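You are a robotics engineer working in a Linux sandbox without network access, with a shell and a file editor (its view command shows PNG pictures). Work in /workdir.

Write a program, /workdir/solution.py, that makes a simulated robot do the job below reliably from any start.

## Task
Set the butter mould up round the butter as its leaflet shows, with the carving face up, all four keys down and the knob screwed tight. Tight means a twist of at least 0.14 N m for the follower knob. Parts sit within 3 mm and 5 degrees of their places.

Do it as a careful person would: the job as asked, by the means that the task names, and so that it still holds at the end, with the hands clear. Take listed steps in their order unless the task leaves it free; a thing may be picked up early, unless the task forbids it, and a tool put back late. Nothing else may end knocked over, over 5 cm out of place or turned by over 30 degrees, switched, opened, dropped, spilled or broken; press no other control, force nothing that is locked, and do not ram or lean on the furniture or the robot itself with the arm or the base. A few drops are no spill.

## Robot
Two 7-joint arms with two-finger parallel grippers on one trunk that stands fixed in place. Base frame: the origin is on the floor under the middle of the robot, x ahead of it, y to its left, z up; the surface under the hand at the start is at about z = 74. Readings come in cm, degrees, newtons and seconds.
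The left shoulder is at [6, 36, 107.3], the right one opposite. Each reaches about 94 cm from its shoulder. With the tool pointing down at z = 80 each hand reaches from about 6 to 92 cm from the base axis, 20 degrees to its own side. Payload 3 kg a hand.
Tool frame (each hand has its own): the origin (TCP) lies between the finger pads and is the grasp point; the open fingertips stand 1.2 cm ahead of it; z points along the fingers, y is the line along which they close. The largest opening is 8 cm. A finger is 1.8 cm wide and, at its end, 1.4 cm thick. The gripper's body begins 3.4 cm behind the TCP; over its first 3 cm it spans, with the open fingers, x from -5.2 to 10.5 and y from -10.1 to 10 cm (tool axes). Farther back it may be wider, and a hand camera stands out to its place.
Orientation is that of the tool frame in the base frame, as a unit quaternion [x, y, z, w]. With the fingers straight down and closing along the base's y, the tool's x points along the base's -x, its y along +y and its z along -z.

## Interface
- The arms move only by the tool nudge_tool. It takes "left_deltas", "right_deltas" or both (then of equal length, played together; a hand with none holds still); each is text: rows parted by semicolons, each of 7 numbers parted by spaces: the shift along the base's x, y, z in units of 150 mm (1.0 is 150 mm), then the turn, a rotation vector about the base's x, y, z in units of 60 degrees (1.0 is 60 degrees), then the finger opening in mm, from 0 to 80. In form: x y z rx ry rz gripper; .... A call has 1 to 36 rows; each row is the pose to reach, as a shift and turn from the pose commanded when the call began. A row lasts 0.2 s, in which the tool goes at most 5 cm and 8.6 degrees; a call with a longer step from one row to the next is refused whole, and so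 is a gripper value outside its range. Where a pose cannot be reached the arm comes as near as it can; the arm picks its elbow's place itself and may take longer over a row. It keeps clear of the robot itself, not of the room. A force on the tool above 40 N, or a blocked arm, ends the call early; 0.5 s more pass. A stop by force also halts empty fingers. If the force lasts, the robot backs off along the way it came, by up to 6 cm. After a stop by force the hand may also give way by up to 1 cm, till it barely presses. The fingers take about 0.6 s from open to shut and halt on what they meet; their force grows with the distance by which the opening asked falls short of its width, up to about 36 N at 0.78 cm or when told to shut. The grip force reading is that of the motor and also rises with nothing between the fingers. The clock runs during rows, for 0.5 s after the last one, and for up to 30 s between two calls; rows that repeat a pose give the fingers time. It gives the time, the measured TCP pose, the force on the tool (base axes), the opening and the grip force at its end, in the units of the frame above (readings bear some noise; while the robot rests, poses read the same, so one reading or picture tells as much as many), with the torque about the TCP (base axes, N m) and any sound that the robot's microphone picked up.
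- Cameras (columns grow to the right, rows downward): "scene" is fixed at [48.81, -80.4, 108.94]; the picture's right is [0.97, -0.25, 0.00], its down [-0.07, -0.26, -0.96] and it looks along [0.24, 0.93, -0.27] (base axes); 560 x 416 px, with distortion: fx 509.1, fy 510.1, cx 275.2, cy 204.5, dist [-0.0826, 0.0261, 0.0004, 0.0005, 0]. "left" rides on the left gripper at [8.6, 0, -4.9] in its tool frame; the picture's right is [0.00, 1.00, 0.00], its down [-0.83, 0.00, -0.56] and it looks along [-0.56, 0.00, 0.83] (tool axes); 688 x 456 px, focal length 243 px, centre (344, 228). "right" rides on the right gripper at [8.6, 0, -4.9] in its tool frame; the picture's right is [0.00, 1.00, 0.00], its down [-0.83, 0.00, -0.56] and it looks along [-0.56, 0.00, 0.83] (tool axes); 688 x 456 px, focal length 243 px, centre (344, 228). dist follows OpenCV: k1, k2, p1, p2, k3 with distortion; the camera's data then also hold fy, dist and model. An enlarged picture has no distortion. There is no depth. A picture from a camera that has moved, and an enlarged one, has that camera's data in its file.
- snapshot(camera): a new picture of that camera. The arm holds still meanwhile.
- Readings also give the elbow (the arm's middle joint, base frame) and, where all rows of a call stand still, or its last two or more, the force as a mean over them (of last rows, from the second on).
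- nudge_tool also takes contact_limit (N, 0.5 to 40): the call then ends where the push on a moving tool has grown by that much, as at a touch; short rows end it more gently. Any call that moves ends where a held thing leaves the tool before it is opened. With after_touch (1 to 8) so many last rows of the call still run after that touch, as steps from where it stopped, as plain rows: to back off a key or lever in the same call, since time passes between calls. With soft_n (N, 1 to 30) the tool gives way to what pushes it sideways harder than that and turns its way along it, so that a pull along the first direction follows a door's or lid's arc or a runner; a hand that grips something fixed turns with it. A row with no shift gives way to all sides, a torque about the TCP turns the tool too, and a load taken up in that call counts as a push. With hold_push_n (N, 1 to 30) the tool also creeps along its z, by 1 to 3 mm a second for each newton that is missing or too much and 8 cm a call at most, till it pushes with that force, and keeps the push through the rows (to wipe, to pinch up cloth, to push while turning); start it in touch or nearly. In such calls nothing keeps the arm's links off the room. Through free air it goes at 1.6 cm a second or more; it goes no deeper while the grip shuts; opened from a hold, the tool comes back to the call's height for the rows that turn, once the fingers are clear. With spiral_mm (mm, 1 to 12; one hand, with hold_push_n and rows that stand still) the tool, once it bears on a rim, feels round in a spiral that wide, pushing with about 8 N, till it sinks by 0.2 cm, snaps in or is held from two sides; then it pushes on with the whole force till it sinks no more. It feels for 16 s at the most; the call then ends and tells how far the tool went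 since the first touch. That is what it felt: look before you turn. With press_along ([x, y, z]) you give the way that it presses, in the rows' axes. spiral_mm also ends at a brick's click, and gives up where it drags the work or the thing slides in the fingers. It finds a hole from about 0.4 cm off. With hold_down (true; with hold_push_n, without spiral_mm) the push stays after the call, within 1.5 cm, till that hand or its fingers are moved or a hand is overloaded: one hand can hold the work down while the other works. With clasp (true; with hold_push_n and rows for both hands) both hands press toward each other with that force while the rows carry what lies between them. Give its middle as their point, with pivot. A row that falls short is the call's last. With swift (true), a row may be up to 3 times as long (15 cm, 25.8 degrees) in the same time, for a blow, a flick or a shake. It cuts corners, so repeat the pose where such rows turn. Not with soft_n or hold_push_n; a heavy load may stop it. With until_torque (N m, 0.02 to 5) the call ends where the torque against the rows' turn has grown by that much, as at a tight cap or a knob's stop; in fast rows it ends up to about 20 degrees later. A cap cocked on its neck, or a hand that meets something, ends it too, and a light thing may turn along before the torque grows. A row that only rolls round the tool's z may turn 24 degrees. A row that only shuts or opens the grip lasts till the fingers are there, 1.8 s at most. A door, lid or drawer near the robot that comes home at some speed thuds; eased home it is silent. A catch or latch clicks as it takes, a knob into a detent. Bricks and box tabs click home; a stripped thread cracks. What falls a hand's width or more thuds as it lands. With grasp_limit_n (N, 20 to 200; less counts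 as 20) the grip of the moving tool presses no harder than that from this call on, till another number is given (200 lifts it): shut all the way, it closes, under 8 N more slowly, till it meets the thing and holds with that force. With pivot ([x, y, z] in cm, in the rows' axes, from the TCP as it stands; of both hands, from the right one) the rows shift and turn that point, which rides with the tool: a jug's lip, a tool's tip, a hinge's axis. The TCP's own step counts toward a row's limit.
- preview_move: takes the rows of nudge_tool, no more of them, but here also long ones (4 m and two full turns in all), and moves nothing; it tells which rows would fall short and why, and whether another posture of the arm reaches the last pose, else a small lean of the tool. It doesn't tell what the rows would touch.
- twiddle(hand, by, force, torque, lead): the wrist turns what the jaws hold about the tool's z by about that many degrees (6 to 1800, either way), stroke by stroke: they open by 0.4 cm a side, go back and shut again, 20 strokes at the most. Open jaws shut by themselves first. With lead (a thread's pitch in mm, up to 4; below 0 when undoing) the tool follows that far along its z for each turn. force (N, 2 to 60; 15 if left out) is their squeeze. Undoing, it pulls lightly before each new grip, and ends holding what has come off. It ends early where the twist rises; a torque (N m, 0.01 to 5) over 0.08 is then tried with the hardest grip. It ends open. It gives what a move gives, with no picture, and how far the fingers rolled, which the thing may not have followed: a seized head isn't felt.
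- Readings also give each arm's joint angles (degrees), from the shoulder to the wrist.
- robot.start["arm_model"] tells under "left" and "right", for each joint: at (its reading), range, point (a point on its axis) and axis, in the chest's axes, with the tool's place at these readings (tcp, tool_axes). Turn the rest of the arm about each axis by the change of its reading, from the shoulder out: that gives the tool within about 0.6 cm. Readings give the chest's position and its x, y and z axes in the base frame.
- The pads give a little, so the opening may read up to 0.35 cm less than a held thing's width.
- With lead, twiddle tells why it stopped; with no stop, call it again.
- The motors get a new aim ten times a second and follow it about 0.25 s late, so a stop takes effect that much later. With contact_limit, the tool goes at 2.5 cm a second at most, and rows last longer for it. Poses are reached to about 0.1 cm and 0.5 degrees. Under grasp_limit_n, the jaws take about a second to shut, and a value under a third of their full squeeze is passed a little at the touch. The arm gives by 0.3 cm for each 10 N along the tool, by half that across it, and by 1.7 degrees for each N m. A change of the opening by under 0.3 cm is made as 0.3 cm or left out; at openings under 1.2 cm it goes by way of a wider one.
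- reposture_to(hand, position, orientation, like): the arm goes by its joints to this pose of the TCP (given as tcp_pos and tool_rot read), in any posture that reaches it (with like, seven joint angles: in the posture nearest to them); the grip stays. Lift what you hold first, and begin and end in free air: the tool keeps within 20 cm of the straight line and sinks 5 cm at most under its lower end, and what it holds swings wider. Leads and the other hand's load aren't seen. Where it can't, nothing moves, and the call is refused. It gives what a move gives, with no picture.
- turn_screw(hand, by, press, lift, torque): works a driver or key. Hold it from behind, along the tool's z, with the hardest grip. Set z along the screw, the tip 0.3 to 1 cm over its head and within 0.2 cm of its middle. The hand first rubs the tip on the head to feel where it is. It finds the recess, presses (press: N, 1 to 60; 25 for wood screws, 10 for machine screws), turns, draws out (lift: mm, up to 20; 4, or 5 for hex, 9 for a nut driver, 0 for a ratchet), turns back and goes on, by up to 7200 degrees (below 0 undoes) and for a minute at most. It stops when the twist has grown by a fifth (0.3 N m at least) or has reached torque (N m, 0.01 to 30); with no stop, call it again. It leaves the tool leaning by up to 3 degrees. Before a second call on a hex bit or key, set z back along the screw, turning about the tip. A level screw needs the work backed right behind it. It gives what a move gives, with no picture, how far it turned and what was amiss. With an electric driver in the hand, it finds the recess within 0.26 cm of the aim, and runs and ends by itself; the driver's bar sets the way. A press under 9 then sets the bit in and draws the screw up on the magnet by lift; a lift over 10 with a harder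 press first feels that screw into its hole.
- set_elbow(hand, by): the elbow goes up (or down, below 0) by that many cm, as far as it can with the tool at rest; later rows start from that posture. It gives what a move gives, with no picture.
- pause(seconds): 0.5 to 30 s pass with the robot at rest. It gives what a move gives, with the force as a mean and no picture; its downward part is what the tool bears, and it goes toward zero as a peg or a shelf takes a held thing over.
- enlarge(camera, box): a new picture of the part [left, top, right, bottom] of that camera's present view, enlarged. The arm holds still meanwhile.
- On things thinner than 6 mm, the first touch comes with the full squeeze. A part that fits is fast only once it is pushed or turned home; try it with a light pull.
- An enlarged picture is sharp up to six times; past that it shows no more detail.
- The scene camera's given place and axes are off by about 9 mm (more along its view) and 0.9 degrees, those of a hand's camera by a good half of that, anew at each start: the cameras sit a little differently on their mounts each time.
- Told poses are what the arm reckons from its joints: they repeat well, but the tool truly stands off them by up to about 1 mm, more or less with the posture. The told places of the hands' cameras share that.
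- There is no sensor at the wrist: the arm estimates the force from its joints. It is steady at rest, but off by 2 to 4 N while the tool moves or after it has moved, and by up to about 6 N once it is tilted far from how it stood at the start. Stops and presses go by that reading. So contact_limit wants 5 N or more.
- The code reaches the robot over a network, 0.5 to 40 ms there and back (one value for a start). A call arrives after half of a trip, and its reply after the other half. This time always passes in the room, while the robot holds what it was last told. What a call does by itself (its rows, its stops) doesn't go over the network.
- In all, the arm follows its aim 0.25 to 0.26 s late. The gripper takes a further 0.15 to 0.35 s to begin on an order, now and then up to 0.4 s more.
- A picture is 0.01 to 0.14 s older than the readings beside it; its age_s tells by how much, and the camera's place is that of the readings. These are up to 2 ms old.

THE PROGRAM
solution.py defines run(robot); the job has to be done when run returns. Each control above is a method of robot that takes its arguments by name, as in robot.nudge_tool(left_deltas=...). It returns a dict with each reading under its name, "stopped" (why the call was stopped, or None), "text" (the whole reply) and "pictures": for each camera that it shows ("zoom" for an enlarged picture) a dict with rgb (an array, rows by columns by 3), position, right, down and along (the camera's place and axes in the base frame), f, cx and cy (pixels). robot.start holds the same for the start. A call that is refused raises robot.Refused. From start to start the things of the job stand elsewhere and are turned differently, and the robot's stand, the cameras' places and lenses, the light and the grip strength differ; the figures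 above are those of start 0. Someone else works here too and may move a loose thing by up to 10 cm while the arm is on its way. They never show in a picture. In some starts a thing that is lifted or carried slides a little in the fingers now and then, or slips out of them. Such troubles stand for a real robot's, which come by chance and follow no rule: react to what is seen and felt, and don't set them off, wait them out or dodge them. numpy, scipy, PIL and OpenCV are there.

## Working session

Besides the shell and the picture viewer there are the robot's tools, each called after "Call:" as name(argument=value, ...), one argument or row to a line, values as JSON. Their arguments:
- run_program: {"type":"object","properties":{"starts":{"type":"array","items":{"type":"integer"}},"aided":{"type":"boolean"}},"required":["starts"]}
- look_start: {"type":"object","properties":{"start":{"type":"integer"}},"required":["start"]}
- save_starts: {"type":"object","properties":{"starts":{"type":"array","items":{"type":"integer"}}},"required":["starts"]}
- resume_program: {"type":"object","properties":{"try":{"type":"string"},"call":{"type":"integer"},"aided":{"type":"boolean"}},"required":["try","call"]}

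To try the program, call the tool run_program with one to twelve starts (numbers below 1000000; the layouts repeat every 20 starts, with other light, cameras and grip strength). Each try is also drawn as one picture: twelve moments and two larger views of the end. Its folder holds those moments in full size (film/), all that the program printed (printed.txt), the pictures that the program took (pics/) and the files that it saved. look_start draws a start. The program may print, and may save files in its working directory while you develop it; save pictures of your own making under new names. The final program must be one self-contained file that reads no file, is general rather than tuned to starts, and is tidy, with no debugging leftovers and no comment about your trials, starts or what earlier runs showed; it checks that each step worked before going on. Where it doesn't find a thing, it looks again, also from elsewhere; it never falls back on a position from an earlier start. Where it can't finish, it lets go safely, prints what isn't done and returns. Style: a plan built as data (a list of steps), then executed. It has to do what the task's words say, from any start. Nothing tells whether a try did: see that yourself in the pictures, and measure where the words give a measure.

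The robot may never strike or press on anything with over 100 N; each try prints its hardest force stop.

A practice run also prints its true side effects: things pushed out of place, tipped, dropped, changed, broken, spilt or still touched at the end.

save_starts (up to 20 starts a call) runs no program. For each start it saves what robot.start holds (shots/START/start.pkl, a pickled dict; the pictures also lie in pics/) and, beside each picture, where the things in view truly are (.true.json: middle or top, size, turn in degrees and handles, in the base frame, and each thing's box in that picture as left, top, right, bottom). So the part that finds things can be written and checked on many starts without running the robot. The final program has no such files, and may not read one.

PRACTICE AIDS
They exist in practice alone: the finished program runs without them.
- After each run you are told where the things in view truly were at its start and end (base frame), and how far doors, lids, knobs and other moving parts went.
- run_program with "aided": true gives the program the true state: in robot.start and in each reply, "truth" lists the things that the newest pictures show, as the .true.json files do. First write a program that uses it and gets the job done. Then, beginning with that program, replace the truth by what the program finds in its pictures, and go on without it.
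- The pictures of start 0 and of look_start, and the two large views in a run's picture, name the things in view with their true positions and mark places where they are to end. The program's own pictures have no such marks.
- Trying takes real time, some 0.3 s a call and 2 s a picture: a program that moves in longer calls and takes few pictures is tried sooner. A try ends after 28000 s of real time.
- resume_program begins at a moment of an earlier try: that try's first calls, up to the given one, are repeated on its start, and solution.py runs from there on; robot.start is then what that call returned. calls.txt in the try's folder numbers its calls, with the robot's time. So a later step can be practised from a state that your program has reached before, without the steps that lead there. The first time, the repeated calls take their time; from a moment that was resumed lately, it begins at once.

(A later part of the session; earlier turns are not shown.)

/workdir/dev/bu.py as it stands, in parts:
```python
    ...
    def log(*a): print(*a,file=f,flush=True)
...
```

```bash
cd /workdir; cat > v/t.py <<'E'
import glob,collections,numpy as np
for d in ('076_start188','076_start183'):
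    L=[l.split() for l in open('runs/'+d+'/log.txt')]; R=collections.defaultdict(list)
    for l in L:
        if len(l)==8: w=float(l[2]); R[(l[7],round(w-int(l[0][1:])/100,3))].append((l[1],round(w+float(l[3]),2),float(l[4]),round(w+float(l[5]),2),float(l[6])))
    for k,v in sorted(R.items()):
        if len(v)>12:
            c=collections.Counter((x[0],x[1]) for x in v)
            print(d[-3:],k,' '.join('%s%.2f/%.1f:%d'%(a,g,np.mean([x[2] for x in v if x[:2]==(a,g)]),n) for (a,g),n in sorted(c.items())),'| dt',*['%s%.2f'%(c,np.mean([x[4] for x in v if x[0]==c] or 0)) for c in '.B'])
E
python3 v/t.py; sed -n 20,50p runs/076_start188/log.txt | cut -d' ' -f1,2,4-7 | paste - - - 
```

```text
188 ('1', 4.93) .4.90/5.6:2 .4.96/3.7:6 .4.97/3.7:1 .4.98/3.4:10 .4.99/3.2:15 .5.01/2.6:6 | dt .2.81 B0.00
188 ('1', 4.96) .4.92/5.1:2 .4.98/3.2:1 .4.99/3.0:14 .5.01/2.7:3 .5.03/2.4:10 .5.04/2.3:1 B4.84/8.6:3 B4.90/5.9:5 T4.94/0.1:1 | dt .2.84 B2.84
188 ('1', 5.0) .5.01/2.6:2 .5.03/2.4:11 .5.04/2.1:7 .5.05/1.9:7 B4.84/8.0:5 B4.90/5.5:2 B4.92/4.7:1 B4.94/4.7:3 | dt .2.90 B2.80
188 ('3', 4.5) .4.54/3.6:8 .4.56/3.1:3 .4.58/2.8:6 | dt .2.88 B0.00
188 ('3', 4.53) .4.56/2.9:3 .4.58/3.0:7 .4.59/2.5:2 .4.60/2.3:2 B4.47/6.1:3 T4.42/9.2:1 | dt .2.99 B2.83
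188 ('3', 4.57) .4.59/2.5:5 .4.60/2.2:5 .4.62/2.1:5 B4.50/5.2:1 B4.51/5.1:1 | dt .2.80 B3.20
183 ('1', 4.992) .5.04/2.6:15 .5.06/2.4:1 .5.08/2.3:9 | dt .2.72 B0.00
183 ('1', 5.022) .5.04/2.4:5 .5.08/2.2:17 B4.97/4.1:3 | dt .2.75 B2.73
183 ('1', 5.062) .5.08/1.7:6 .5.11/1.6:13 B4.97/4.1:5 B5.00/3.9:2 T5.08/0.2:1 | dt .2.73 B2.76
183 ('3', 4.712) .4.72/1.9:2 .4.75/1.8:12 .4.79/2.3:4 B4.64/4.2:11 | dt .2.71 B2.72
183 ('3', 4.742) .4.75/1.7:5 .4.79/1.7:13 .4.82/1.8:2 B4.64/3.8:8 | dt .2.75 B2.74
183 ('3', 4.782) .4.79/1.3:15 .4.82/1.4:7 B4.64/4.7:3 B4.72/4.0:3 T4.90/0.1:1 | dt .2.74 B2.70
d11 . -0.080 2.40 -0.06 3.60	d15 . -0.120 2.70 -0.12 2.70	d18 . -0.150 3.40 0.08 2.80
d15 . -0.080 2.70 -0.08 3.20	d11 B -0.210 5.60 -0.07 2.70	d11 . -0.060 1.95 -0.04 2.80
d15 . -0.100 2.35 -0.06 3.20	d18 . -0.120 3.30 0.36 2.80	d18 . -0.150 3.85 0.06 2.90
d11 . -0.080 2.55 0.15 3.10	d15 . -0.080 2.30 -0.08 2.70	d15 . -0.120 3.20 0.11 2.90
d18 . -0.150 3.60 0.06 2.80	d11 . -0.080 2.35 -0.08 2.70	d15 . -0.120 3.10 -0.12 2.70
d18 . -0.150 3.85 0.06 2.80	d11 . -0.080 2.40 0.15 3.30	d11 . -0.060 2.05 -0.06 2.80
d15 . -0.100 2.80 -0.10 2.70	d18 . -0.130 3.30 -0.13 2.70	d11 . -0.080 2.25 -0.08 2.70
d18 . -0.130 3.40 -0.13 2.70	d15 . -0.080 2.30 -0.07 3.00	d15 B -0.270 8.45 -0.08 2.70
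d11 B -0.190 4.65 0.22 2.70	d18 . -0.120 3.20 -0.12 2.70	d15 . -0.120 2.60 0.05 2.70
d18 . -0.130 3.40 -0.13 2.80	d11 . -0.080 2.10 -0.06 2.80	d11 B -0.270 8.25 0.08 2.90
d18 . -0.100 2.55 -0.08 2.70		
```

```bash
cd /workdir; cat > v/burep3.py <<'E'
import glob,sys,collections,numpy as np
S={188:42,213:42,203:43,206:41,185:43,204:37,205:34,183:32,209:30,128:28,187:35,173:36,202:36,178:38,170:39,169:40,167:42,190:28,100:27,160:27,165:24,113:24,126:24,42:22,194:21,200:32,215:31,211:29,207:29,174:24,180:24}
G=[]
for d in sorted(sum((glob.glob('/workdir/runs/%s_*'%p) for p in sys.argv[1:]),[])):
    L=[l.split() for l in open(d+'/log.txt')]; L=[l for l in L if len(l)==8]; R=collections.defaultdict(list); full=S[int(d.split('start')[1])]
    for l in L:
        k=l[0]; dl=int(k[1:3])/100 if k[0] in 'dt' else 0.08 if k=='cur' else 0.18
        R[(l[7],k[0] if k[0] in 'dt' else 'x',dl)].append((l[1],float(l[4])))
    # plain force per dent state as a line in delta
    for n in {k[0] for k in R}:
        pts=[(k[2],F) for k,v in R.items() if k[0]==n for c,F in v if c=='.']
        if len(pts)<3: continue
        pts=np.array(pts); slope=9.0 if pts[:,1].mean()<2.6 else 15.0; b=np.median(pts[:,1]-slope*pts[:,0])
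        for k,v in R.items():
            if k[0]==n:
                own=[F for c,F in v if c=='.']; Fp=(np.sum(own)+3*(b+slope*k[2]))/(len(own)+3)
                G.append((full,Fp,*[sum(c==x for c,_ in v) for x in '.BT'],n=='0',k[2]))
G=np.array(G)
for lo,hi in ((20,26),(26,31),(31,35.5),(35.5,39.5),(39.5,50)):
    g=G[(G[:,0]>lo)&(G[:,0]<=hi)]
    print('%d-%d'%(lo,hi),*['F%.1f:%d/%d/%d'%(a,*g[(g[:,1]>=a)&(g[:,1]<b),2:5].sum(0)) for a,b in zip((0,2,2.4,2.8,3.1,3.4,3.8,4.3,5),(2,2.4,2.8,3.1,3.4,3.8,4.3,5,9)) if ((g[:,1]>=a)&(g[:,1]<b)).any()])
    g=g[g[:,5]>0]
    print('    intact',*['d%.2f F%.1f:%d/%d/%d'%(a,np.average(g[g[:,6]==a,1],weights=g[g[:,6]==a,2]+.01),*g[g[:,6]==a,2:5].sum(0)) for a in sorted(set(g[:,6]))])
E
python3 v/burep3.py 075 076
```

```text
Traceback (most recent call last):
  File "/workdir/v/burep3.py", line 5, in <module>
    L=[l.split() for l in open(d+'/log.txt')]; L=[l for l in L if len(l)==8]; R=collections.defaultdict(list); full=S[int(d.split('start')[1])]
                                                                                                                    ~^^^^^^^^^^^^^^^^^^^^^^^^^^
KeyError: 212
```

```bash
cd /workdir && ls && ls runs | tail -5 && wc -l src/* && cat dev/mk.sh && cat dev/bu.py && cat v/p.py
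```

```text
__pycache__
dev
leaflets.pkl
mont.py
pics
runs
shots
solution.py
src
src_ctx11_start
src_ctx12_start
src_ctx13_start
src_ctx9_start
start0
tab.py
truths.pkl
v
076_start183
076_start188
076_start204
076_start205
076_start209
   231 src/a_geom.py
   174 src/b_parts.py
   368 src/c_vision.py
   223 src/d_arm.py
   269 src/e_grasp.py
   210 src/f_bench.py
   520 src/g_job.py
    38 src/h_run.py
  2033 total
#!/bin/bash
# usage: dev/mk.sh 'a-d' extra.py...   builds solution.py
cd /workdir; r=$1; shift
cat src/[$r]_*.py "$@" > solution.py
python3 -m py_compile solution.py && wc -l solution.py

import random
KIND={'mould sole':'sole','mould end':'end','mould side':'side','mould key':'key','carved print plate':'plate','butter block':'butter','mould follower':'follower','follower knob':'knob','mould rack':'rack','mould parts board':'board'}
def run(robot):
    f=open('log.txt','w')
    def log(*a): print(*a,file=f,flush=True)
    job=Job(robot); hand=job.hands[1]
    job.park(job.hands[0]); job.cross(hand,viewpoint(np.array([78,-27,TABLE]),40,0,15))
    def truth():
        T=robot.snapshot(camera='right')['truth']
        return [Thing(KIND[t['name']],flat(t['centre'][0],t['centre'][1],t['centre'][2]-t['size'][2]/2,t['yaw'])) for t in T if t['name'] in KIND]
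    for _ in range(2):
        job.things=truth(); part=job.all('butter')[0]
        hand,grasp=next(picks([hand],part,bodies(job.besides(part)),list(grasps('butter',True)),lambda h,g:not g.roll))
        hand.opening=8; job.cross(hand,backed(grasp.tool(part.T),7))
    hand.reach_in(grasp.tool(part.T)); at=hand.aim
    def order(o,T,**k): hand.opening=o; t=hand.readings['t']; hand.follow([T],**k); return hand.gap,hand.readings['t']-t
    def end():
        time.sleep(0.8); F=[]; g=[]
        for _ in range(2): hand.take_in(robot.pause(seconds=0.5)); F.append(hand.grip_force); g.append(hand.gap)
        return np.mean(g),np.mean(F)
    def two(a,s):
        order(a+s+0.7,at,grasp_limit_n=20); order(a+s,backed(at,0.2)); time.sleep(0.8); m=order(a,at); return end()+m
    def direct(a,s):
        order(a+s,backed(at,0.2),grasp_limit_n=20); time.sleep(1.5); m=order(a,at); return end()+m
    def rows(a,s,n):
        order(a+s+0.7,at,grasp_limit_n=20); order(a+s,backed(at,0.2)); time.sleep(0.8); hand.opening=a; t=hand.readings['t']; hand.follow([at]*n); return end()+(hand.gap,hand.readings['t']-t)
    def width(w):
        hits=[]
        while True:
            g,F,_,_=two(w,0.31)
            if F>1.0:
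                hits.append(w)
                if len(hits)==2: return np.mean(hits)+0.02
                w-=0.005
            else: w-=0.025
    P=VARIANTS(locals())
    for a in (5.6,5.5,5.45): two(a,0.31)
    w,n=5.4,0; names=list(P)
    for i in range(N):
        if i%len(names)==0: random.shuffle(names)
        k=names[i%len(names)]; d,proc=P[k]; g,F,mid,dt=proc(w-d)
        kind='T' if F>9 or (F<0.7 and d>0.1) else 'B' if g<w-d-0.04 else '.'
        if kind=='.' and F<0.4 and two(w-0.06,0.31)[1]<0.4 and two(w-0.06,0.31)[1]<0.4: kind='T'
        log(k,kind,'%.3f %.3f %.2f %.2f %.2f %d'%(w,g-w,F,mid-w,dt,n))
        if kind=='T':
            n+=1
            if n>=5: break
            w=width(w-0.12)
    order(8,at); hand.go(backed(at,8))
N=210
def VARIANTS(L):
    two,direct,rows=L['two'],L['direct'],L['rows']
    return {'d11':(0.11,lambda a:direct(a,1.5)),'d15':(0.15,lambda a:direct(a,1.5)),'d18':(0.18,lambda a:direct(a,1.5))}
```

```bash
cd /workdir && cat src/d_arm.py
```

```text
# ---------------------------------------------------------------- the arms

DOWN = np.diag([-1.0, 1.0, -1.0])
LENS = pose((8.6, 0, -4.9), rot(Y, -34.22) @ rot(Z, 90))
UPPER_ARM, FOREARM, FOREARM_DROOP, WRIST_BACK, WRIST_ASIDE = 32.66, 39.28, 12.1, 20.7, 8.8
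LEAST_JAW_STEP, SOFT_GRIP_N, WEAK_JAWS_N = 0.31, 3.0, 23.3
ROW_UNITS = np.repeat([15.0, 60.0], 3)


class Trouble(Exception):
    """Something did not go as planned."""


def square_to(v, axis):
    return unit(v - (v @ axis) * axis)


def lean_and_yaw(T):
    """The tool's orientation as a yaw of the downward tool and then a lean (a rotation vector)."""
    lean = unit(np.cross(-Z, T[:3, 2])) * np.degrees(np.arccos(np.clip(-T[2, 2], -1, 1)))
    return lean, yaw_of(rot(lean, -1.0) @ T[:3, :3] @ DOWN)


def tool_at(p, yaw=0.0, lean=(0, 0, 0)):
    return pose(p, rot(lean, 1.0) @ rot(Z, yaw) @ DOWN)


def backed(T, by):
    return shifted(T, -by * T[:3, 2])


class Hand:
    def __init__(self, robot, name, readings):
        self.robot, self.name, self.readings = robot, name, readings
        self.side = 1 if name == "left" else -1
        chest = pose(readings["chest position"], np.transpose(readings["chest axes"]))
        self.shoulder = apply(chest, readings["arm_model"][name]["point"][0])
        self.parking = tool_at((52, 44 * self.side, TABLE + 32))
        self.reading_error = np.zeros(6)
        self.aim, self.opening = self.tool, min(self.gap, 8.0)
        self.mount = Mount()
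        self.held, self.hold, self.width, self.jams = None, None, 0.0, 0

    @property
    def tool(self):
        R = Rotation.from_quat(self.readings[self.name + "_tool_rot"]).as_matrix()
        return moved(pose(self.readings[self.name + "_tcp_pos"], R), self.reading_error)

    @property
    def gap(self):
        return self.readings[self.name + "_finger_gap"]

    @property
    def force(self):
        return np.array(self.readings[self.name + "_ft_force"])

    @property
    def grip_force(self):
        return self.readings[self.name + "_grip_force"]

    @property
    def has_lost_hold(self):
        return self.gap < max(self.width - 0.9, self.width / 2) or self.grip_force < 1.0

    @property
    def is_parked(self):
        return size(step_between(self.aim, self.parking)) < 2

    def bodies(self, T):
        return gripper(T, self.opening) + ([(self.held.shape, T @ self.hold)] if self.held else [])

    def posture(self, T):
        """With the elbow up: the wrist's distance from the shoulder, and the angles of the last three joints."""
        z = T[:3, 2]
        flange = T[:3, 3] - WRIST_BACK * z - self.shoulder
        back = square_to(-flange, z)
        for _ in range(3):
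            wrist = flange + WRIST_ASIDE * back
            stretch = size(wrist)
            dip = np.arccos(min(1.0, (FOREARM ** 2 + stretch ** 2 - UPPER_ARM ** 2) / (2 * FOREARM * stretch)))
            dip += np.radians(FOREARM_DROOP)
            forearm = np.cos(dip) * wrist / stretch - np.sin(dip) * square_to(Z, wrist / stretch)
            back = square_to(-forearm, z)
        twist = self.side * np.degrees(np.arctan2(back @ T[:3, 1], back @ T[:3, 0]))
        roll, bend = np.degrees(np.arccos(np.clip([square_to(z, forearm) @ square_to(-Z, forearm), forearm @ z], -1, 1)))
        return stretch, roll, bend, (twist + 225) % 360 - 225

    def reaches(self, T, spare=0.0):
        stretch, roll, bend, twist = self.posture(T)
        return 30 < stretch < 71.2 - spare and roll < min(70 + bend / 2, 3 * bend) and 15 < bend < 150 and -188 < twist < 98

    def take_in(self, reply):
        self.readings.update(reply)
        if self.held:
            self.held.move_to(self.tool @ self.hold)
        return reply

    def follow(self, poses, **options):
        """Goes through the poses, one a row; returns why it was stopped, or None."""
        while poses:
            count = 1
            while count < min(len(poses), 36) and size(step_between(self.aim, poses[count])[3:]) < 170:
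                count += 1
            rows = [np.r_[step_between(self.aim, T) / ROW_UNITS, 10 * self.opening] for T in poses[:count]]
            text = "; ".join(" ".join(f"{v:.5f}" for v in row) for row in rows)
            stopped = self.take_in(self.robot.nudge_tool(**{self.name + "_deltas": text}, **options))["stopped"]
            self.aim = self.tool if stopped else poses[count - 1]
            if stopped:
                return stopped
            poses = poses[count:]
        return None

    def route(self, stations, pace):
        return [T for A, B in zip((self.aim,) + stations, stations) for T in self.way(A, B, pace)]

    def way(self, A, B, pace=4.0):
        """Poses from A to B along a straight line, turning the way that the last joint allows."""
        (lean_a, yaw_a), (lean_b, yaw_b) = lean_and_yaw(A), lean_and_yaw(B)
        twist = self.side * (self.posture(B)[3] - self.posture(A)[3])
        turn = yaw_b - yaw_a + 360 * round((twist - yaw_b + yaw_a) / 360)
        count = int(max(size(B[:3, 3] - A[:3, 3]) / pace, (abs(turn) + size(lean_b - lean_a)) / min(8.0, 5 * pace))) + 1
        return [tool_at(A[:3, 3] + u * (B[:3, 3] - A[:3, 3]), yaw_a + u * turn, lean_a + u * (lean_b - lean_a))
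                for u in np.arange(1, count + 1) / count]

    def feel(self, *stations, limit=8.0, pace=0.5):
        """Goes slowly by way of the stations and stops at a touch; returns whether it was stopped."""
        return self.follow(self.route(stations, pace), contact_limit=limit) is not None

    def reach_in(self, *stations):
        """Feels its way to the last station, trying once more after a touch; returns whether it got there."""
        if self.feel(*stations):
            self.feel(stations[-1])
        return size((self.tool - stations[-1])[:3, 3]) < 0.3

    def go(self, *stations, pace=4.0):
        """Goes through free air by way of the stations."""
        for _ in range(3):
            stopped = self.follow(self.route(stations, pace))
            if stopped:
                raise Trouble(f"the {self.name} hand {stopped}")
            if is_near(self.tool, stations[-1], 0.2, 1.0):
                return
            self.aim, stations = self.tool, stations[-1:]
        raise Trouble(f"the {self.name} hand did not get where it was sent")

    def unwind(self):
        """Goes to the parking place by the joints, in a posture like that of the start."""
        self.take_in(self.robot.reposture_to(hand=self.name, position=self.parking[:3, 3].tolist(),
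                                             orientation=Rotation.from_matrix(self.parking[:3, :3]).as_quat().tolist(),
                                             like=self.robot.start[self.name + "_joint angles"]))
        self.aim = self.tool

    def grip(self, opening, **options):
        self.opening = float(np.clip(opening, 0, 8))
        self.follow([self.aim], **options)

    def open_if_empty(self):
        if not self.held:
            self.opening = 8.0

    def squeeze(self, opening):
        """Opens, and shuts to that opening by a last step that is the least the jaws make; returns grip forces read in turn."""
        at = self.aim
        self.grip(opening + 1.0, grasp_limit_n=20)
        for self.opening, T in ((opening + LEAST_JAW_STEP, backed(at, 0.2)), (opening, at)):
            self.follow([T])
            time.sleep(0.8)
        forces = []
        while len(forces) < 4 and min(forces, default=np.inf) > SOFT_GRIP_N - 0.7:
            self.take_in(self.robot.pause(seconds=0.5))
            forces.append(self.grip_force)
        return forces

    def grip_gently(self, width, strength):
        """Shuts on something soft again and again, each time further, until it holds.

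        Jaws that are stopped well short of the opening asked may answer with most of their force, so strong ones
        go on by a hair at a time once they touch. Weak ones hold only with a deep squeeze, and go there at once.
        """
        weak, least = strength < WEAK_JAWS_N, width - 0.52
        opening, enough = (width - 0.22, SOFT_GRIP_N) if weak else (width + 0.06, min(SOFT_GRIP_N, 0.12 * strength))
        for _ in range(10 if weak else 120):
            forces = self.squeeze(opening)
            if len(forces) == 4 and np.mean(forces) > enough and np.ptp(forces) < 2.5 and opening < width - 0.03:
                return
            opening = (opening + least) / 2 if weak else max(least, opening - (0.003 if forces[-1] > 0.7 else 0.02))
        raise Trouble("the fingers get no hold")

    def window(self, points):
        """The part of the camera's picture that holds the points; None where that is nearly all of it."""
        wide = self.robot.start["pictures"][self.name]
        q = apply(inv(self.tool @ LENS), points)
        pixels = q[:, :2] / np.maximum(q[:, 2:], 0.1) * wide["f"] + [wide["cx"], wide["cy"]]
        frame = np.array(np.shape(wide["rgb"])[1::-1])
        low, high = np.clip(pixels.min(0) - 20, 0, frame), np.clip(pixels.max(0) + 20, 0, frame)
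        share = max(0.25, ((high - low) / frame).max())
        corner = np.clip((low + high - share * frame) / 2, 0, (1 - share) * frame)
        return [int(v) for v in np.r_[corner, corner + share * frame]] if share < 0.8 else None

    def view(self, other, points=None):
        """A picture of this hand's camera, enlarged round the points if any are given.

        From then on the tool's pose is reckoned as the camera's is, so that it agrees with what is seen.
        """
        window = points is not None and self.window(points)
        if window:
            picture = self.robot.enlarge(camera=self.name, box=window)["pictures"]["zoom"]
        else:
            picture = self.robot.snapshot(camera=self.name)["pictures"][self.name]
        own = fingers(self.tool, self.gap) + [(PALM, backed(self.tool, 0.3))]
        view = View(picture, self.mount, own + gripper(other.tool, other.gap))
        self.aim = view.told @ inv(LENS)
        self.reading_error += step_between(self.tool, self.aim)
        self.take_in({})
        return view


def viewpoint(target, distance, heading, slant=22.0):
    """The tool pose whose camera sees the target clear of the fingers, its line of sight slanting toward the heading."""
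    R = rot(Z, heading) @ rot(Y, -slant) @ rot(Z, 90) @ rot(X, 180)
    return pose(target - distance * R[:, 2], R @ rot(X, -12)) @ inv(LENS)
```

```bash
cd /workdir && cat > v/p.py <<'E'
N=160
def VARIANTS(L):
    two,direct,rows=L['two'],L['direct'],L['rows']
    return {'d20':(0.20,lambda a:direct(a,1.5)),'d22':(0.22,lambda a:direct(a,1.5)),'d24':(0.24,lambda a:direct(a,1.5)),'d27':(0.27,lambda a:direct(a,1.5))}
E
dev/mk.sh a-g dev/bu.py v/p.py; cat v/burep3.py; cat v/burep.py
```

```text
2049 solution.py
import glob,sys,collections,numpy as np
S={188:42,213:42,203:43,206:41,185:43,204:37,205:34,183:32,209:30,128:28,187:35,173:36,202:36,178:38,170:39,169:40,167:42,190:28,100:27,160:27,165:24,113:24,126:24,42:22,194:21,200:32,215:31,211:29,207:29,174:24,180:24}
G=[]
for d in sorted(sum((glob.glob('/workdir/runs/%s_*'%p) for p in sys.argv[1:]),[])):
    L=[l.split() for l in open(d+'/log.txt')]; L=[l for l in L if len(l)==8]; R=collections.defaultdict(list); full=S[int(d.split('start')[1])]
    for l in L:
        k=l[0]; dl=int(k[1:3])/100 if k[0] in 'dt' else 0.08 if k=='cur' else 0.18
        R[(l[7],k[0] if k[0] in 'dt' else 'x',dl)].append((l[1],float(l[4])))
    # plain force per dent state as a line in delta
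    for n in {k[0] for k in R}:
        pts=[(k[2],F) for k,v in R.items() if k[0]==n for c,F in v if c=='.']
        if len(pts)<3: continue
        pts=np.array(pts); slope=9.0 if pts[:,1].mean()<2.6 else 15.0; b=np.median(pts[:,1]-slope*pts[:,0])
        for k,v in R.items():
            if k[0]==n:
                own=[F for c,F in v if c=='.']; Fp=(np.sum(own)+3*(b+slope*k[2]))/(len(own)+3)
                G.append((full,Fp,*[sum(c==x for c,_ in v) for x in '.BT'],n=='0',k[2]))
G=np.array(G)
for lo,hi in ((20,26),(26,31),(31,35.5),(35.5,39.5),(39.5,50)):
    g=G[(G[:,0]>lo)&(G[:,0]<=hi)]
    print('%d-%d'%(lo,hi),*['F%.1f:%d/%d/%d'%(a,*g[(g[:,1]>=a)&(g[:,1]<b),2:5].sum(0)) for a,b in zip((0,2,2.4,2.8,3.1,3.4,3.8,4.3,5),(2,2.4,2.8,3.1,3.4,3.8,4.3,5,9)) if ((g[:,1]>=a)&(g[:,1]<b)).any()])
    g=g[g[:,5]>0]
    print('    intact',*['d%.2f F%.1f:%d/%d/%d'%(a,np.average(g[g[:,6]==a,1],weights=g[g[:,6]==a,2]+.01),*g[g[:,6]==a,2:5].sum(0)) for a in sorted(set(g[:,6]))])
import glob,sys,collections,numpy as np
R=collections.defaultdict(list)
for d in sorted(sum((glob.glob('/workdir/runs/%s_*'%p) for p in sys.argv[1:]),[])):
    L=[l.split() for l in open(d+'/log.txt')]; L=[l for l in L if len(l)==8]
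    print(d[-3:],len(L),' '.join('%s@%d'%(l[0],i) for i,l in enumerate(L) if l[1]=='T'),end=' | ')
    for l in L: R[l[0]].append((l[1],)+tuple(map(float,l[2:])))
print()
for k,r in sorted(R.items()):
  for name,q in (('intact',[x for x in r if x[6]==0]),('dented',[x for x in r if x[6]>0])):
    s='%-6s %s'%(k,name)
    for c in '.BT':
        x=np.array([v[1:] for v in q if v[0]==c])
        s+='  %s%3d'%(c,len(x))+(' g%.2f F%.1f(%.1f..%.1f) mid%.2f t%.1f'%(x[:,1].mean(),x[:,2].mean(),*np.percentile(x[:,2],[10,90]),x[:,3].mean(),x[:,4].mean()) if len(x) else '')
    print(s)
```

Call:
run_program(
  starts=[188,203,185,206,213,204,205,183],
  aided=true,
)

```text
start 188: the program ran to its end; ended at 1422 s after 856 calls; force stops 0; side effects: bm butter broken; picture: runs/077_start188/film.png
truly, at the start (base frame, cm): mould sole middle [67.6, -1.6, 75.4], turned -87.0 degrees; mould end middle [60.6, 35.1, 78.5], turned -92.0 degrees; mould side middle [72.2, 25.6, 78.0], turned -92.0 degrees; mould end middle [60.4, 29.1, 78.5], turned -92.0 degrees; mould side middle [77.7, 25.4, 78.0], turned -92.0 degrees; mould key middle [65.6, 22.4, 77.2], turned -92.0 degrees; mould key middle [65.3, 16.4, 77.2], turned -92.0 degrees; mould key middle [60.6, 22.6, 77.2], turned -92.0 degrees; mould key middle [60.3, 16.6, 77.2], turned -92.0 degrees; carved print plate middle [67.7, -35.9, 75.8], turned 80.0 degrees; butter block middle [78.8, -28.6, 77.4], turned 94.0 degrees; mould follower middle [52.2, -30.2, 76.8], turned -115.0 degrees; follower knob middle [45.8, 24.6, 75.6], turned -160.0 degrees; mould parts board middle [67.1, -28.3, 74.6], turned -85.0 degrees; mould rack middle [65.7, 25.9, 74.9], turned -92.0 degrees; striped shirt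 middle [67.2, 54.6, 77.0], its own corners (two of the hem, then the upper outer ends) [[68.3, 51.4, 74.9], [69.0, 54.0, 74.1], [75.8, 60.4, 74.1], [57.2, 51.9, 74.2]], the middle of its top edge [65.5, 58.9, 74.2], 21% lying open
truly, at the end (base frame, cm): mould sole middle [67.6, -1.6, 75.4], turned -87.0 degrees; mould end middle [60.6, 35.1, 78.5], turned -92.0 degrees; mould side middle [72.2, 25.6, 78.0], turned -92.0 degrees; mould end middle [60.4, 29.1, 78.5], turned -92.0 degrees; mould side middle [77.7, 25.4, 78.0], turned -92.0 degrees; mould key middle [65.6, 22.4, 77.2], turned -92.0 degrees; mould key middle [65.3, 16.4, 77.2], turned -92.0 degrees; mould key middle [60.6, 22.6, 77.2], turned -92.0 degrees; mould key middle [60.3, 16.6, 77.2], turned -92.0 degrees; carved print plate middle [67.7, -35.8, 75.8], turned 80.0 degrees; butter block middle [78.8, -28.8, 77.4], turned 94.0 degrees; mould follower middle [51.6, -30.2, 76.7], turned -114.0 degrees; follower knob middle [45.8, 24.6, 75.6], turned -160.0 degrees; mould parts board middle [67.2, -28.3, 74.6], turned -85.0 degrees; mould leaflet middle [97.1, 0.6, 87.3], turned -91.0 degrees; striped shirt middle [67.2, 54.6, 77.0], its own corners (two of the hem, then the upper outer ends) [[68.3, 51.4, 74.9], [69.0, 54.0, 74.1], [75.8, 60.4, 74.1], [57.2, 51.9, 74.2]], the middle of its top edge [65.5, 58.9, 74.2], 21% lying open

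start 203: the program ran to its end; ended at 1048 s after 649 calls; force stops 0; side effects: bm butter broken; picture: runs/077_start203/film.png
truly, at the start (base frame, cm): mould sole middle [64.2, -6.3, 75.4], turned 147.0 degrees; mould end middle [62.4, 33.7, 78.5], turned -93.0 degrees; mould side middle [73.9, 24.1, 78.0], turned -93.0 degrees; mould end middle [62.1, 27.7, 78.5], turned -93.0 degrees; mould side middle [79.4, 23.8, 78.0], turned -93.0 degrees; mould key middle [67.3, 20.9, 77.2], turned -93.0 degrees; mould key middle [66.9, 15.0, 77.2], turned -93.0 degrees; mould key middle [62.3, 21.2, 77.2], turned -93.0 degrees; mould key middle [62.0, 15.2, 77.2], turned -93.0 degrees; carved print plate middle [66.0, -32.1, 75.8], turned -91.0 degrees; butter block middle [78.3, -40.2, 77.4], turned -90.0 degrees; mould follower middle [47.5, -34.8, 76.4], turned 168.0 degrees; follower knob middle [44.9, 16.3, 75.7], turned 127.0 degrees; mould parts board middle [66.0, -32.1, 74.6], turned -91.0 degrees; mould rack middle [67.5, 24.4, 74.9], turned -93.0 degrees; striped shirt middle [67.1, 49.6, 77.0], its own corners (two of the hem, then the upper outer ends) [[68.3, 46.4, 74.9], [69.0, 49.0, 74.1], [75.8, 55.4, 74.1], [57.2, 46.9, 74.2]], the middle of its top edge [65.5, 54.0, 74.2], 21% lying open
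truly, at the end (base frame, cm): mould sole middle [64.2, -6.3, 75.4], turned 147.0 degrees; mould end middle [62.4, 33.7, 78.5], turned -93.0 degrees; mould side middle [73.9, 24.1, 78.0], turned -93.0 degrees; mould end middle [62.1, 27.7, 78.5], turned -93.0 degrees; mould side middle [79.4, 23.8, 78.0], turned -93.0 degrees; mould key middle [67.3, 20.9, 77.2], turned -93.0 degrees; mould key middle [66.9, 15.0, 77.2], turned -93.0 degrees; mould key middle [62.3, 21.2, 77.2], turned -93.0 degrees; mould key middle [62.0, 15.2, 77.2], turned -93.0 degrees; carved print plate middle [66.0, -32.1, 75.8], turned -91.0 degrees; butter block middle [78.3, -40.8, 77.4], turned -90.0 degrees; mould follower middle [47.3, -34.7, 76.4], turned 168.0 degrees; follower knob middle [44.9, 16.3, 75.7], turned 127.0 degrees; mould parts board middle [66.0, -32.1, 74.6], turned -91.0 degrees; striped shirt middle [67.1, 49.6, 77.0], its own corners (two of the hem, then the upper outer ends) [[68.3, 46.4, 74.9], [69.0, 49.0, 74.1], [75.8, 55.4, 74.1], [57.2, 46.9, 74.2]], the middle of its top edge [65.5, 54.0, 74.2], 21% lying open; mould leaflet middle [94.5, -6.2, 87.3], turned -91.0 degrees

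start 185: the program ran to its end; ended at 1025 s after 643 calls; force stops 0; side effects: bm butter broken; picture: runs/077_start185/film.png
truly, at the start (base frame, cm): mould sole middle [72.1, -8.1, 75.4], turned -88.0 degrees; mould end middle [65.5, 31.0, 78.5], turned -90.0 degrees; mould side middle [77.5, 22.0, 78.0], turned -90.0 degrees; mould end middle [65.5, 25.0, 78.5], turned -90.0 degrees; mould side middle [83.0, 22.0, 78.0], turned -90.0 degrees; mould key middle [71.0, 18.5, 77.2], turned -90.0 degrees; mould key middle [71.0, 12.5, 77.2], turned -90.0 degrees; mould key middle [66.0, 18.5, 77.2], turned -90.0 degrees; mould key middle [66.0, 12.5, 77.2], turned -90.0 degrees; carved print plate middle [73.4, -36.3, 75.8], turned -81.0 degrees; butter block middle [83.2, -34.7, 77.4], turned -81.0 degrees; mould follower middle [54.1, -31.1, 76.4], turned 34.0 degrees; follower knob middle [52.0, 16.8, 75.7], turned -127.0 degrees; mould parts board middle [73.4, -36.3, 74.6], turned -81.0 degrees; mould rack middle [71.0, 22.0, 74.9], turned -90.0 degrees; striped shirt middle [72.2, 49.6, 77.0], its own corners (two of the hem, then the upper outer ends) [[73.3, 46.4, 74.9], [74.0, 49.0, 74.1], [80.8, 55.4, 74.1], [62.2, 46.9, 74.2]], the middle of its top edge [70.5, 53.9, 74.2], 21% lying open
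truly, at the end (base frame, cm): mould sole middle [72.1, -8.1, 75.4], turned -88.0 degrees; mould end middle [65.5, 31.0, 78.5], turned -90.0 degrees; mould side middle [77.5, 22.0, 78.0], turned -90.0 degrees; mould end middle [65.5, 25.0, 78.5], turned -90.0 degrees; mould side middle [83.0, 22.0, 78.0], turned -90.0 degrees; mould key middle [71.0, 18.5, 77.2], turned -90.0 degrees; mould key middle [71.0, 12.5, 77.2], turned -90.0 degrees; mould key middle [66.0, 18.5, 77.2], turned -90.0 degrees; mould key middle [66.0, 12.5, 77.2], turned -90.0 degrees; carved print plate middle [73.4, -36.3, 75.8], turned -81.0 degrees; butter block middle [83.2, -34.7, 77.4], turned -81.0 degrees; mould follower middle [53.9, -31.2, 76.4], turned 34.0 degrees; follower knob middle [52.0, 16.8, 75.7], turned -127.0 degrees; mould parts board middle [73.4, -36.3, 74.6], turned -81.0 degrees; striped shirt middle [72.2, 49.6, 77.0], its own corners (two of the hem, then the upper outer ends) [[73.3, 46.4, 74.9], [74.0, 49.0, 74.1], [80.8, 55.4, 74.1], [62.2, 46.9, 74.2]], the middle of its top edge [70.5, 53.9, 74.2], 21% lying open; mould leaflet middle [100.4, -0.6, 87.3], turned -93.0 degrees

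start 206: the program ran to its end; ended at 1216 s after 731 calls; force stops 0; side effects: bm butter broken; picture: runs/077_start206/film.png
truly, at the start (base frame, cm): mould sole middle [70.0, 4.6, 75.4], turned -85.0 degrees; mould end middle [60.3, 42.1, 78.5], turned -87.0 degrees; mould side middle [72.8, 33.8, 78.0], turned -87.0 degrees; mould end middle [60.6, 36.1, 78.5], turned -87.0 degrees; mould side middle [78.3, 34.1, 78.0], turned -87.0 degrees; mould key middle [66.5, 29.9, 77.2], turned -87.0 degrees; mould key middle [66.8, 23.9, 77.2], turned -87.0 degrees; mould key middle [61.5, 29.7, 77.2], turned -87.0 degrees; mould key middle [61.8, 23.7, 77.2], turned -87.0 degrees; carved print plate middle [65.7, -20.9, 75.8], turned -93.0 degrees; butter block middle [82.7, -27.5, 76.7], turned 88.0 degrees; mould follower middle [47.9, -19.3, 76.4], turned -60.0 degrees; follower knob middle [46.7, 30.7, 75.7], turned -29.0 degrees; mould rack middle [66.3, 33.4, 74.9], turned -87.0 degrees; striped shirt middle [67.2, 59.6, 77.0], its own corners (two of the hem, then the upper outer ends) [[68.3, 56.4, 74.9], [69.0, 59.0, 74.1], [75.8, 65.4, 74.1], [57.2, 56.9, 74.2]], the middle of its top edge [65.5, 63.9, 74.2], 21% lying open; mould parts board middle [65.7, -20.9, 74.6], turned -93.0 degrees
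truly, at the end (base frame, cm): mould sole middle [70.0, 4.6, 75.4], turned -85.0 degrees; mould end middle [60.3, 42.1, 78.5], turned -87.0 degrees; mould side middle [72.8, 33.8, 78.0], turned -87.0 degrees; mould end middle [60.6, 36.1, 78.5], turned -87.0 degrees; mould side middle [78.3, 34.1, 78.0], turned -87.0 degrees; mould key middle [66.5, 29.9, 77.2], turned -87.0 degrees; mould key middle [66.8, 23.9, 77.2], turned -87.0 degrees; mould key middle [61.5, 29.7, 77.2], turned -87.0 degrees; mould key middle [61.8, 23.7, 77.2], turned -87.0 degrees; carved print plate middle [65.6, -20.9, 75.8], turned -93.0 degrees; butter block middle [82.7, -28.0, 76.1], turned 88.0 degrees; mould follower middle [47.8, -19.3, 76.4], turned -60.0 degrees; follower knob middle [46.7, 30.7, 75.7], turned -29.0 degrees; mould parts board middle [65.6, -20.9, 74.6], turned -93.0 degrees; mould rack middle [66.3, 33.4, 74.9], turned -87.0 degrees; striped shirt middle [67.2, 59.6, 77.0], its own corners (two of the hem, then the upper outer ends) [[68.3, 56.4, 74.9], [69.0, 59.0, 74.1], [75.8, 65.4, 74.1], [57.2, 56.9, 74.2]], the middle of its top edge [65.5, 63.9, 74.2], 21% lying open

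start 213: the program ran to its end; ended at 921 s after 550 calls; force stops 0; side effects: bm butter broken; picture: runs/077_start213/film.png
truly, at the start (base frame, cm): mould sole middle [63.1, 7.2, 75.4], turned -3.0 degrees; mould end middle [60.0, 42.7, 78.5], turned -86.0 degrees; mould side middle [72.6, 34.5, 78.0], turned -86.0 degrees; mould end middle [60.4, 36.7, 78.5], turned -86.0 degrees; mould side middle [78.1, 34.9, 78.0], turned -86.0 degrees; mould key middle [66.4, 30.6, 77.2], turned -86.0 degrees; mould key middle [66.8, 24.6, 77.2], turned -86.0 degrees; mould key middle [61.4, 30.3, 77.2], turned -86.0 degrees; mould key middle [61.8, 24.3, 77.2], turned -86.0 degrees; carved print plate middle [67.3, -26.5, 75.8], turned 92.0 degrees; butter block middle [81.4, -23.0, 77.2], turned 160.0 degrees; mould follower middle [52.7, -17.6, 76.8], turned -41.0 degrees; follower knob middle [44.8, 22.3, 75.7], turned -156.0 degrees; mould rack middle [66.1, 34.1, 74.9], turned -86.0 degrees; mould parts board middle [66.0, -21.0, 74.6], turned -90.0 degrees; striped shirt middle [67.2, 59.6, 77.0], its own corners (two of the hem, then the upper outer ends) [[68.3, 56.4, 74.9], [69.0, 59.0, 74.1], [75.8, 65.4, 74.1], [57.2, 56.9, 74.2]], the middle of its top edge [65.5, 63.9, 74.2], 21% lying open
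truly, at the end (base frame, cm): mould sole middle [63.1, 7.2, 75.4], turned -3.0 degrees; mould end middle [60.0, 42.7, 78.5], turned -86.0 degrees; mould side middle [72.6, 34.5, 78.0], turned -86.0 degrees; mould end middle [60.4, 36.7, 78.5], turned -86.0 degrees; mould side middle [78.1, 34.9, 78.0], turned -86.0 degrees; mould key middle [66.4, 30.6, 77.2], turned -86.0 degrees; mould key middle [66.8, 24.6, 77.2], turned -86.0 degrees; mould key middle [61.4, 30.3, 77.2], turned -86.0 degrees; mould key middle [61.8, 24.3, 77.2], turned -86.0 degrees; carved print plate middle [67.1, -26.5, 75.8], turned 92.0 degrees; butter block middle [82.3, -23.3, 77.0], turned 160.0 degrees; mould follower middle [52.5, -17.6, 76.8], turned -41.0 degrees; follower knob middle [44.8, 22.3, 75.7], turned -156.0 degrees; mould parts board middle [65.8, -21.0, 74.6], turned -90.0 degrees; mould leaflet middle [94.3, 7.5, 87.3], turned -93.0 degrees; mould rack middle [66.1, 34.1, 74.9], turned -86.0 degrees

start 204: the program ran to its end; ended at 546 s after 346 calls; force stops 0; side effects: bm butter broken; picture: runs/077_start204/film.png
truly, at the start (base frame, cm): mould sole middle [69.1, -0.3, 75.4], turned -86.0 degrees; mould end middle [62.7, 38.7, 78.5], turned -99.0 degrees; mould side middle [73.2, 28.0, 78.0], turned -99.0 degrees; mould end middle [61.8, 32.8, 78.5], turned -99.0 degrees; mould side middle [78.6, 27.1, 78.0], turned -99.0 degrees; mould key middle [66.2, 25.5, 77.2], turned -99.0 degrees; mould key middle [65.3, 19.6, 77.2], turned -99.0 degrees; mould key middle [61.3, 26.3, 77.2], turned -99.0 degrees; mould key middle [60.4, 20.3, 77.2], turned -99.0 degrees; carved print plate middle [67.7, -22.3, 75.8], turned 93.0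 degrees; butter block middle [78.1, -30.5, 77.4], turned 77.0 degrees; mould follower middle [54.5, -31.3, 76.8], turned -122.0 degrees; follower knob middle [49.5, 34.3, 75.7], turned -153.0 degrees; mould rack middle [66.8, 28.9, 74.9], turned -99.0 degrees; mould parts board middle [66.4, -25.5, 74.6], turned -88.0 degrees; striped shirt middle [67.2, 54.6, 77.0], its own corners (two of the hem, then the upper outer ends) [[68.3, 51.4, 74.9], [69.0, 54.0, 74.1], [75.8, 60.4, 74.1], [57.2, 51.9, 74.2]], the middle of its top edge [65.5, 58.9, 74.2], 21% lying open
truly, at the end (base frame, cm): mould sole middle [69.1, -0.3, 75.4], turned -86.0 degrees; mould end middle [62.7, 38.7, 78.5], turned -99.0 degrees; mould side middle [73.2, 28.0, 78.0], turned -99.0 degrees; mould end middle [61.8, 32.8, 78.5], turned -99.0 degrees; mould side middle [78.6, 27.1, 78.0], turned -99.0 degrees; mould key middle [66.2, 25.5, 77.2], turned -99.0 degrees; mould key middle [65.3, 19.6, 77.2], turned -99.0 degrees; mould key middle [61.3, 26.3, 77.2], turned -99.0 degrees; mould key middle [60.4, 20.3, 77.2], turned -99.0 degrees; carved print plate middle [67.7, -22.3, 75.8], turned 93.0 degrees; butter block middle [78.0, -30.7, 77.4], turned 77.0 degrees; mould follower middle [54.5, -31.3, 76.8], turned -122.0 degrees; follower knob middle [49.5, 34.3, 75.7], turned -153.0 degrees; mould parts board middle [66.4, -25.5, 74.6], turned -88.0 degrees; striped shirt middle [67.2, 54.6, 77.0], its own corners (two of the hem, then the upper outer ends) [[68.3, 51.4, 74.9], [69.0, 54.0, 74.1], [75.8, 60.4, 74.1], [57.2, 51.9, 74.2]], the middle of its top edge [65.5, 58.9, 74.2], 21% lying open; mould leaflet middle [96.6, -0.7, 87.3], turned -88.0 degrees

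start 205: the program ran to its end; ended at 758 s after 484 calls; force stops 0; side effects: bm butter broken; picture: runs/077_start205/film.png
truly, at the start (base frame, cm): mould sole middle [72.1, -8.1, 75.4], turned -88.0 degrees; mould end middle [65.5, 31.0, 78.5], turned -90.0 degrees; mould side middle [77.5, 22.0, 78.0], turned -90.0 degrees; mould end middle [65.5, 25.0, 78.5], turned -90.0 degrees; mould side middle [83.0, 22.0, 78.0], turned -90.0 degrees; mould key middle [71.0, 18.5, 77.2], turned -90.0 degrees; mould key middle [71.0, 12.5, 77.2], turned -90.0 degrees; mould key middle [66.0, 18.5, 77.2], turned -90.0 degrees; mould key middle [66.0, 12.5, 77.2], turned -90.0 degrees; carved print plate middle [73.4, -36.3, 75.8], turned -81.0 degrees; butter block middle [83.2, -34.7, 77.4], turned -81.0 degrees; mould follower middle [54.1, -31.1, 76.4], turned 34.0 degrees; follower knob middle [52.0, 16.8, 75.7], turned -127.0 degrees; mould rack middle [71.0, 22.0, 74.9], turned -90.0 degrees; mould parts board middle [73.4, -36.3, 74.6], turned -81.0 degrees
truly, at the end (base frame, cm): mould sole middle [72.1, -8.1, 75.4], turned -88.0 degrees; mould end middle [65.5, 31.0, 78.5], turned -90.0 degrees; mould side middle [77.5, 22.0, 78.0], turned -90.0 degrees; mould end middle [65.5, 25.0, 78.5], turned -90.0 degrees; mould side middle [83.0, 22.0, 78.0], turned -90.0 degrees; mould key middle [71.0, 18.5, 77.2], turned -90.0 degrees; mould key middle [71.0, 12.5, 77.2], turned -90.0 degrees; mould key middle [66.0, 18.5, 77.2], turned -90.0 degrees; mould key middle [66.0, 12.5, 77.2], turned -90.0 degrees; carved print plate middle [73.4, -36.3, 75.8], turned -81.0 degrees; butter block middle [83.2, -34.7, 77.4], turned -81.0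 degrees; mould follower middle [54.0, -31.2, 76.4], turned 34.0 degrees; follower knob middle [52.0, 16.8, 75.7], turned -127.0 degrees; mould parts board middle [73.4, -36.3, 74.6], turned -81.0 degrees; striped shirt middle [72.2, 49.6, 77.0], its own corners (two of the hem, then the upper outer ends) [[73.3, 46.4, 74.9], [74.0, 49.0, 74.1], [80.8, 55.4, 74.1], [62.2, 46.9, 74.2]], the middle of its top edge [70.5, 53.9, 74.2], 21% lying open; mould leaflet middle [100.4, -0.6, 87.3], turned -93.0 degrees

start 183: the program ran to its end; ended at 663 s after 412 calls; force stops 0; side effects: bm butter broken; picture: runs/077_start183/film.png
truly, at the start (base frame, cm): mould sole middle [64.2, -6.3, 75.4], turned 147.0 degrees; mould end middle [62.5, 33.7, 78.5], turned -93.0 degrees; mould side middle [73.9, 24.1, 78.0], turned -93.0 degrees; mould end middle [62.1, 27.7, 78.5], turned -93.0 degrees; mould side middle [79.4, 23.8, 78.0], turned -93.0 degrees; mould key middle [67.3, 20.9, 77.2], turned -93.0 degrees; mould key middle [66.9, 14.9, 77.2], turned -93.0 degrees; mould key middle [62.3, 21.2, 77.2], turned -93.0 degrees; mould key middle [62.0, 15.2, 77.2], turned -93.0 degrees; carved print plate middle [65.9, -32.2, 75.8], turned -91.0 degrees; butter block middle [78.3, -40.2, 77.4], turned -90.0 degrees; mould follower middle [47.5, -34.8, 76.4], turned 168.0 degrees; follower knob middle [44.9, 16.3, 75.7], turned 127.0 degrees; mould parts board middle [65.9, -32.2, 74.6], turned -91.0 degrees; mould rack middle [67.5, 24.4, 74.9], turned -93.0 degrees; striped shirt middle [67.2, 49.6, 77.0], its own corners (two of the hem, then the upper outer ends) [[68.3, 46.4, 74.9], [69.0, 49.0, 74.1], [75.8, 55.4, 74.1], [57.2, 46.9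, 74.2]], the middle of its top edge [65.5, 53.9, 74.2], 21% lying open
truly, at the end (base frame, cm): mould sole middle [64.2, -6.3, 75.4], turned 147.0 degrees; mould end middle [62.5, 33.7, 78.5], turned -93.0 degrees; mould side middle [73.9, 24.1, 78.0], turned -93.0 degrees; mould end middle [62.1, 27.7, 78.5], turned -93.0 degrees; mould side middle [79.4, 23.8, 78.0], turned -93.0 degrees; mould key middle [67.3, 20.9, 77.2], turned -93.0 degrees; mould key middle [66.9, 14.9, 77.2], turned -93.0 degrees; mould key middle [62.3, 21.2, 77.2], turned -93.0 degrees; mould key middle [62.0, 15.2, 77.2], turned -93.0 degrees; carved print plate middle [65.9, -32.2, 75.8], turned -91.0 degrees; butter block middle [78.3, -40.2, 77.4], turned -90.0 degrees; mould follower middle [47.4, -34.8, 76.4], turned 168.0 degrees; follower knob middle [44.9, 16.3, 75.7], turned 127.0 degrees; mould parts board middle [65.9, -32.2, 74.6], turned -91.0 degrees; striped shirt middle [67.2, 49.6, 77.0], its own corners (two of the hem, then the upper outer ends) [[68.3, 46.4, 74.9], [69.0, 49.0, 74.1], [75.8, 55.4, 74.1], [57.2, 46.9, 74.2]], the middle of its top edge [65.5, 53.9, 74.2], 21% lying open; mould leaflet middle [94.5, -6.2, 87.3], turned -91.0 degrees
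```

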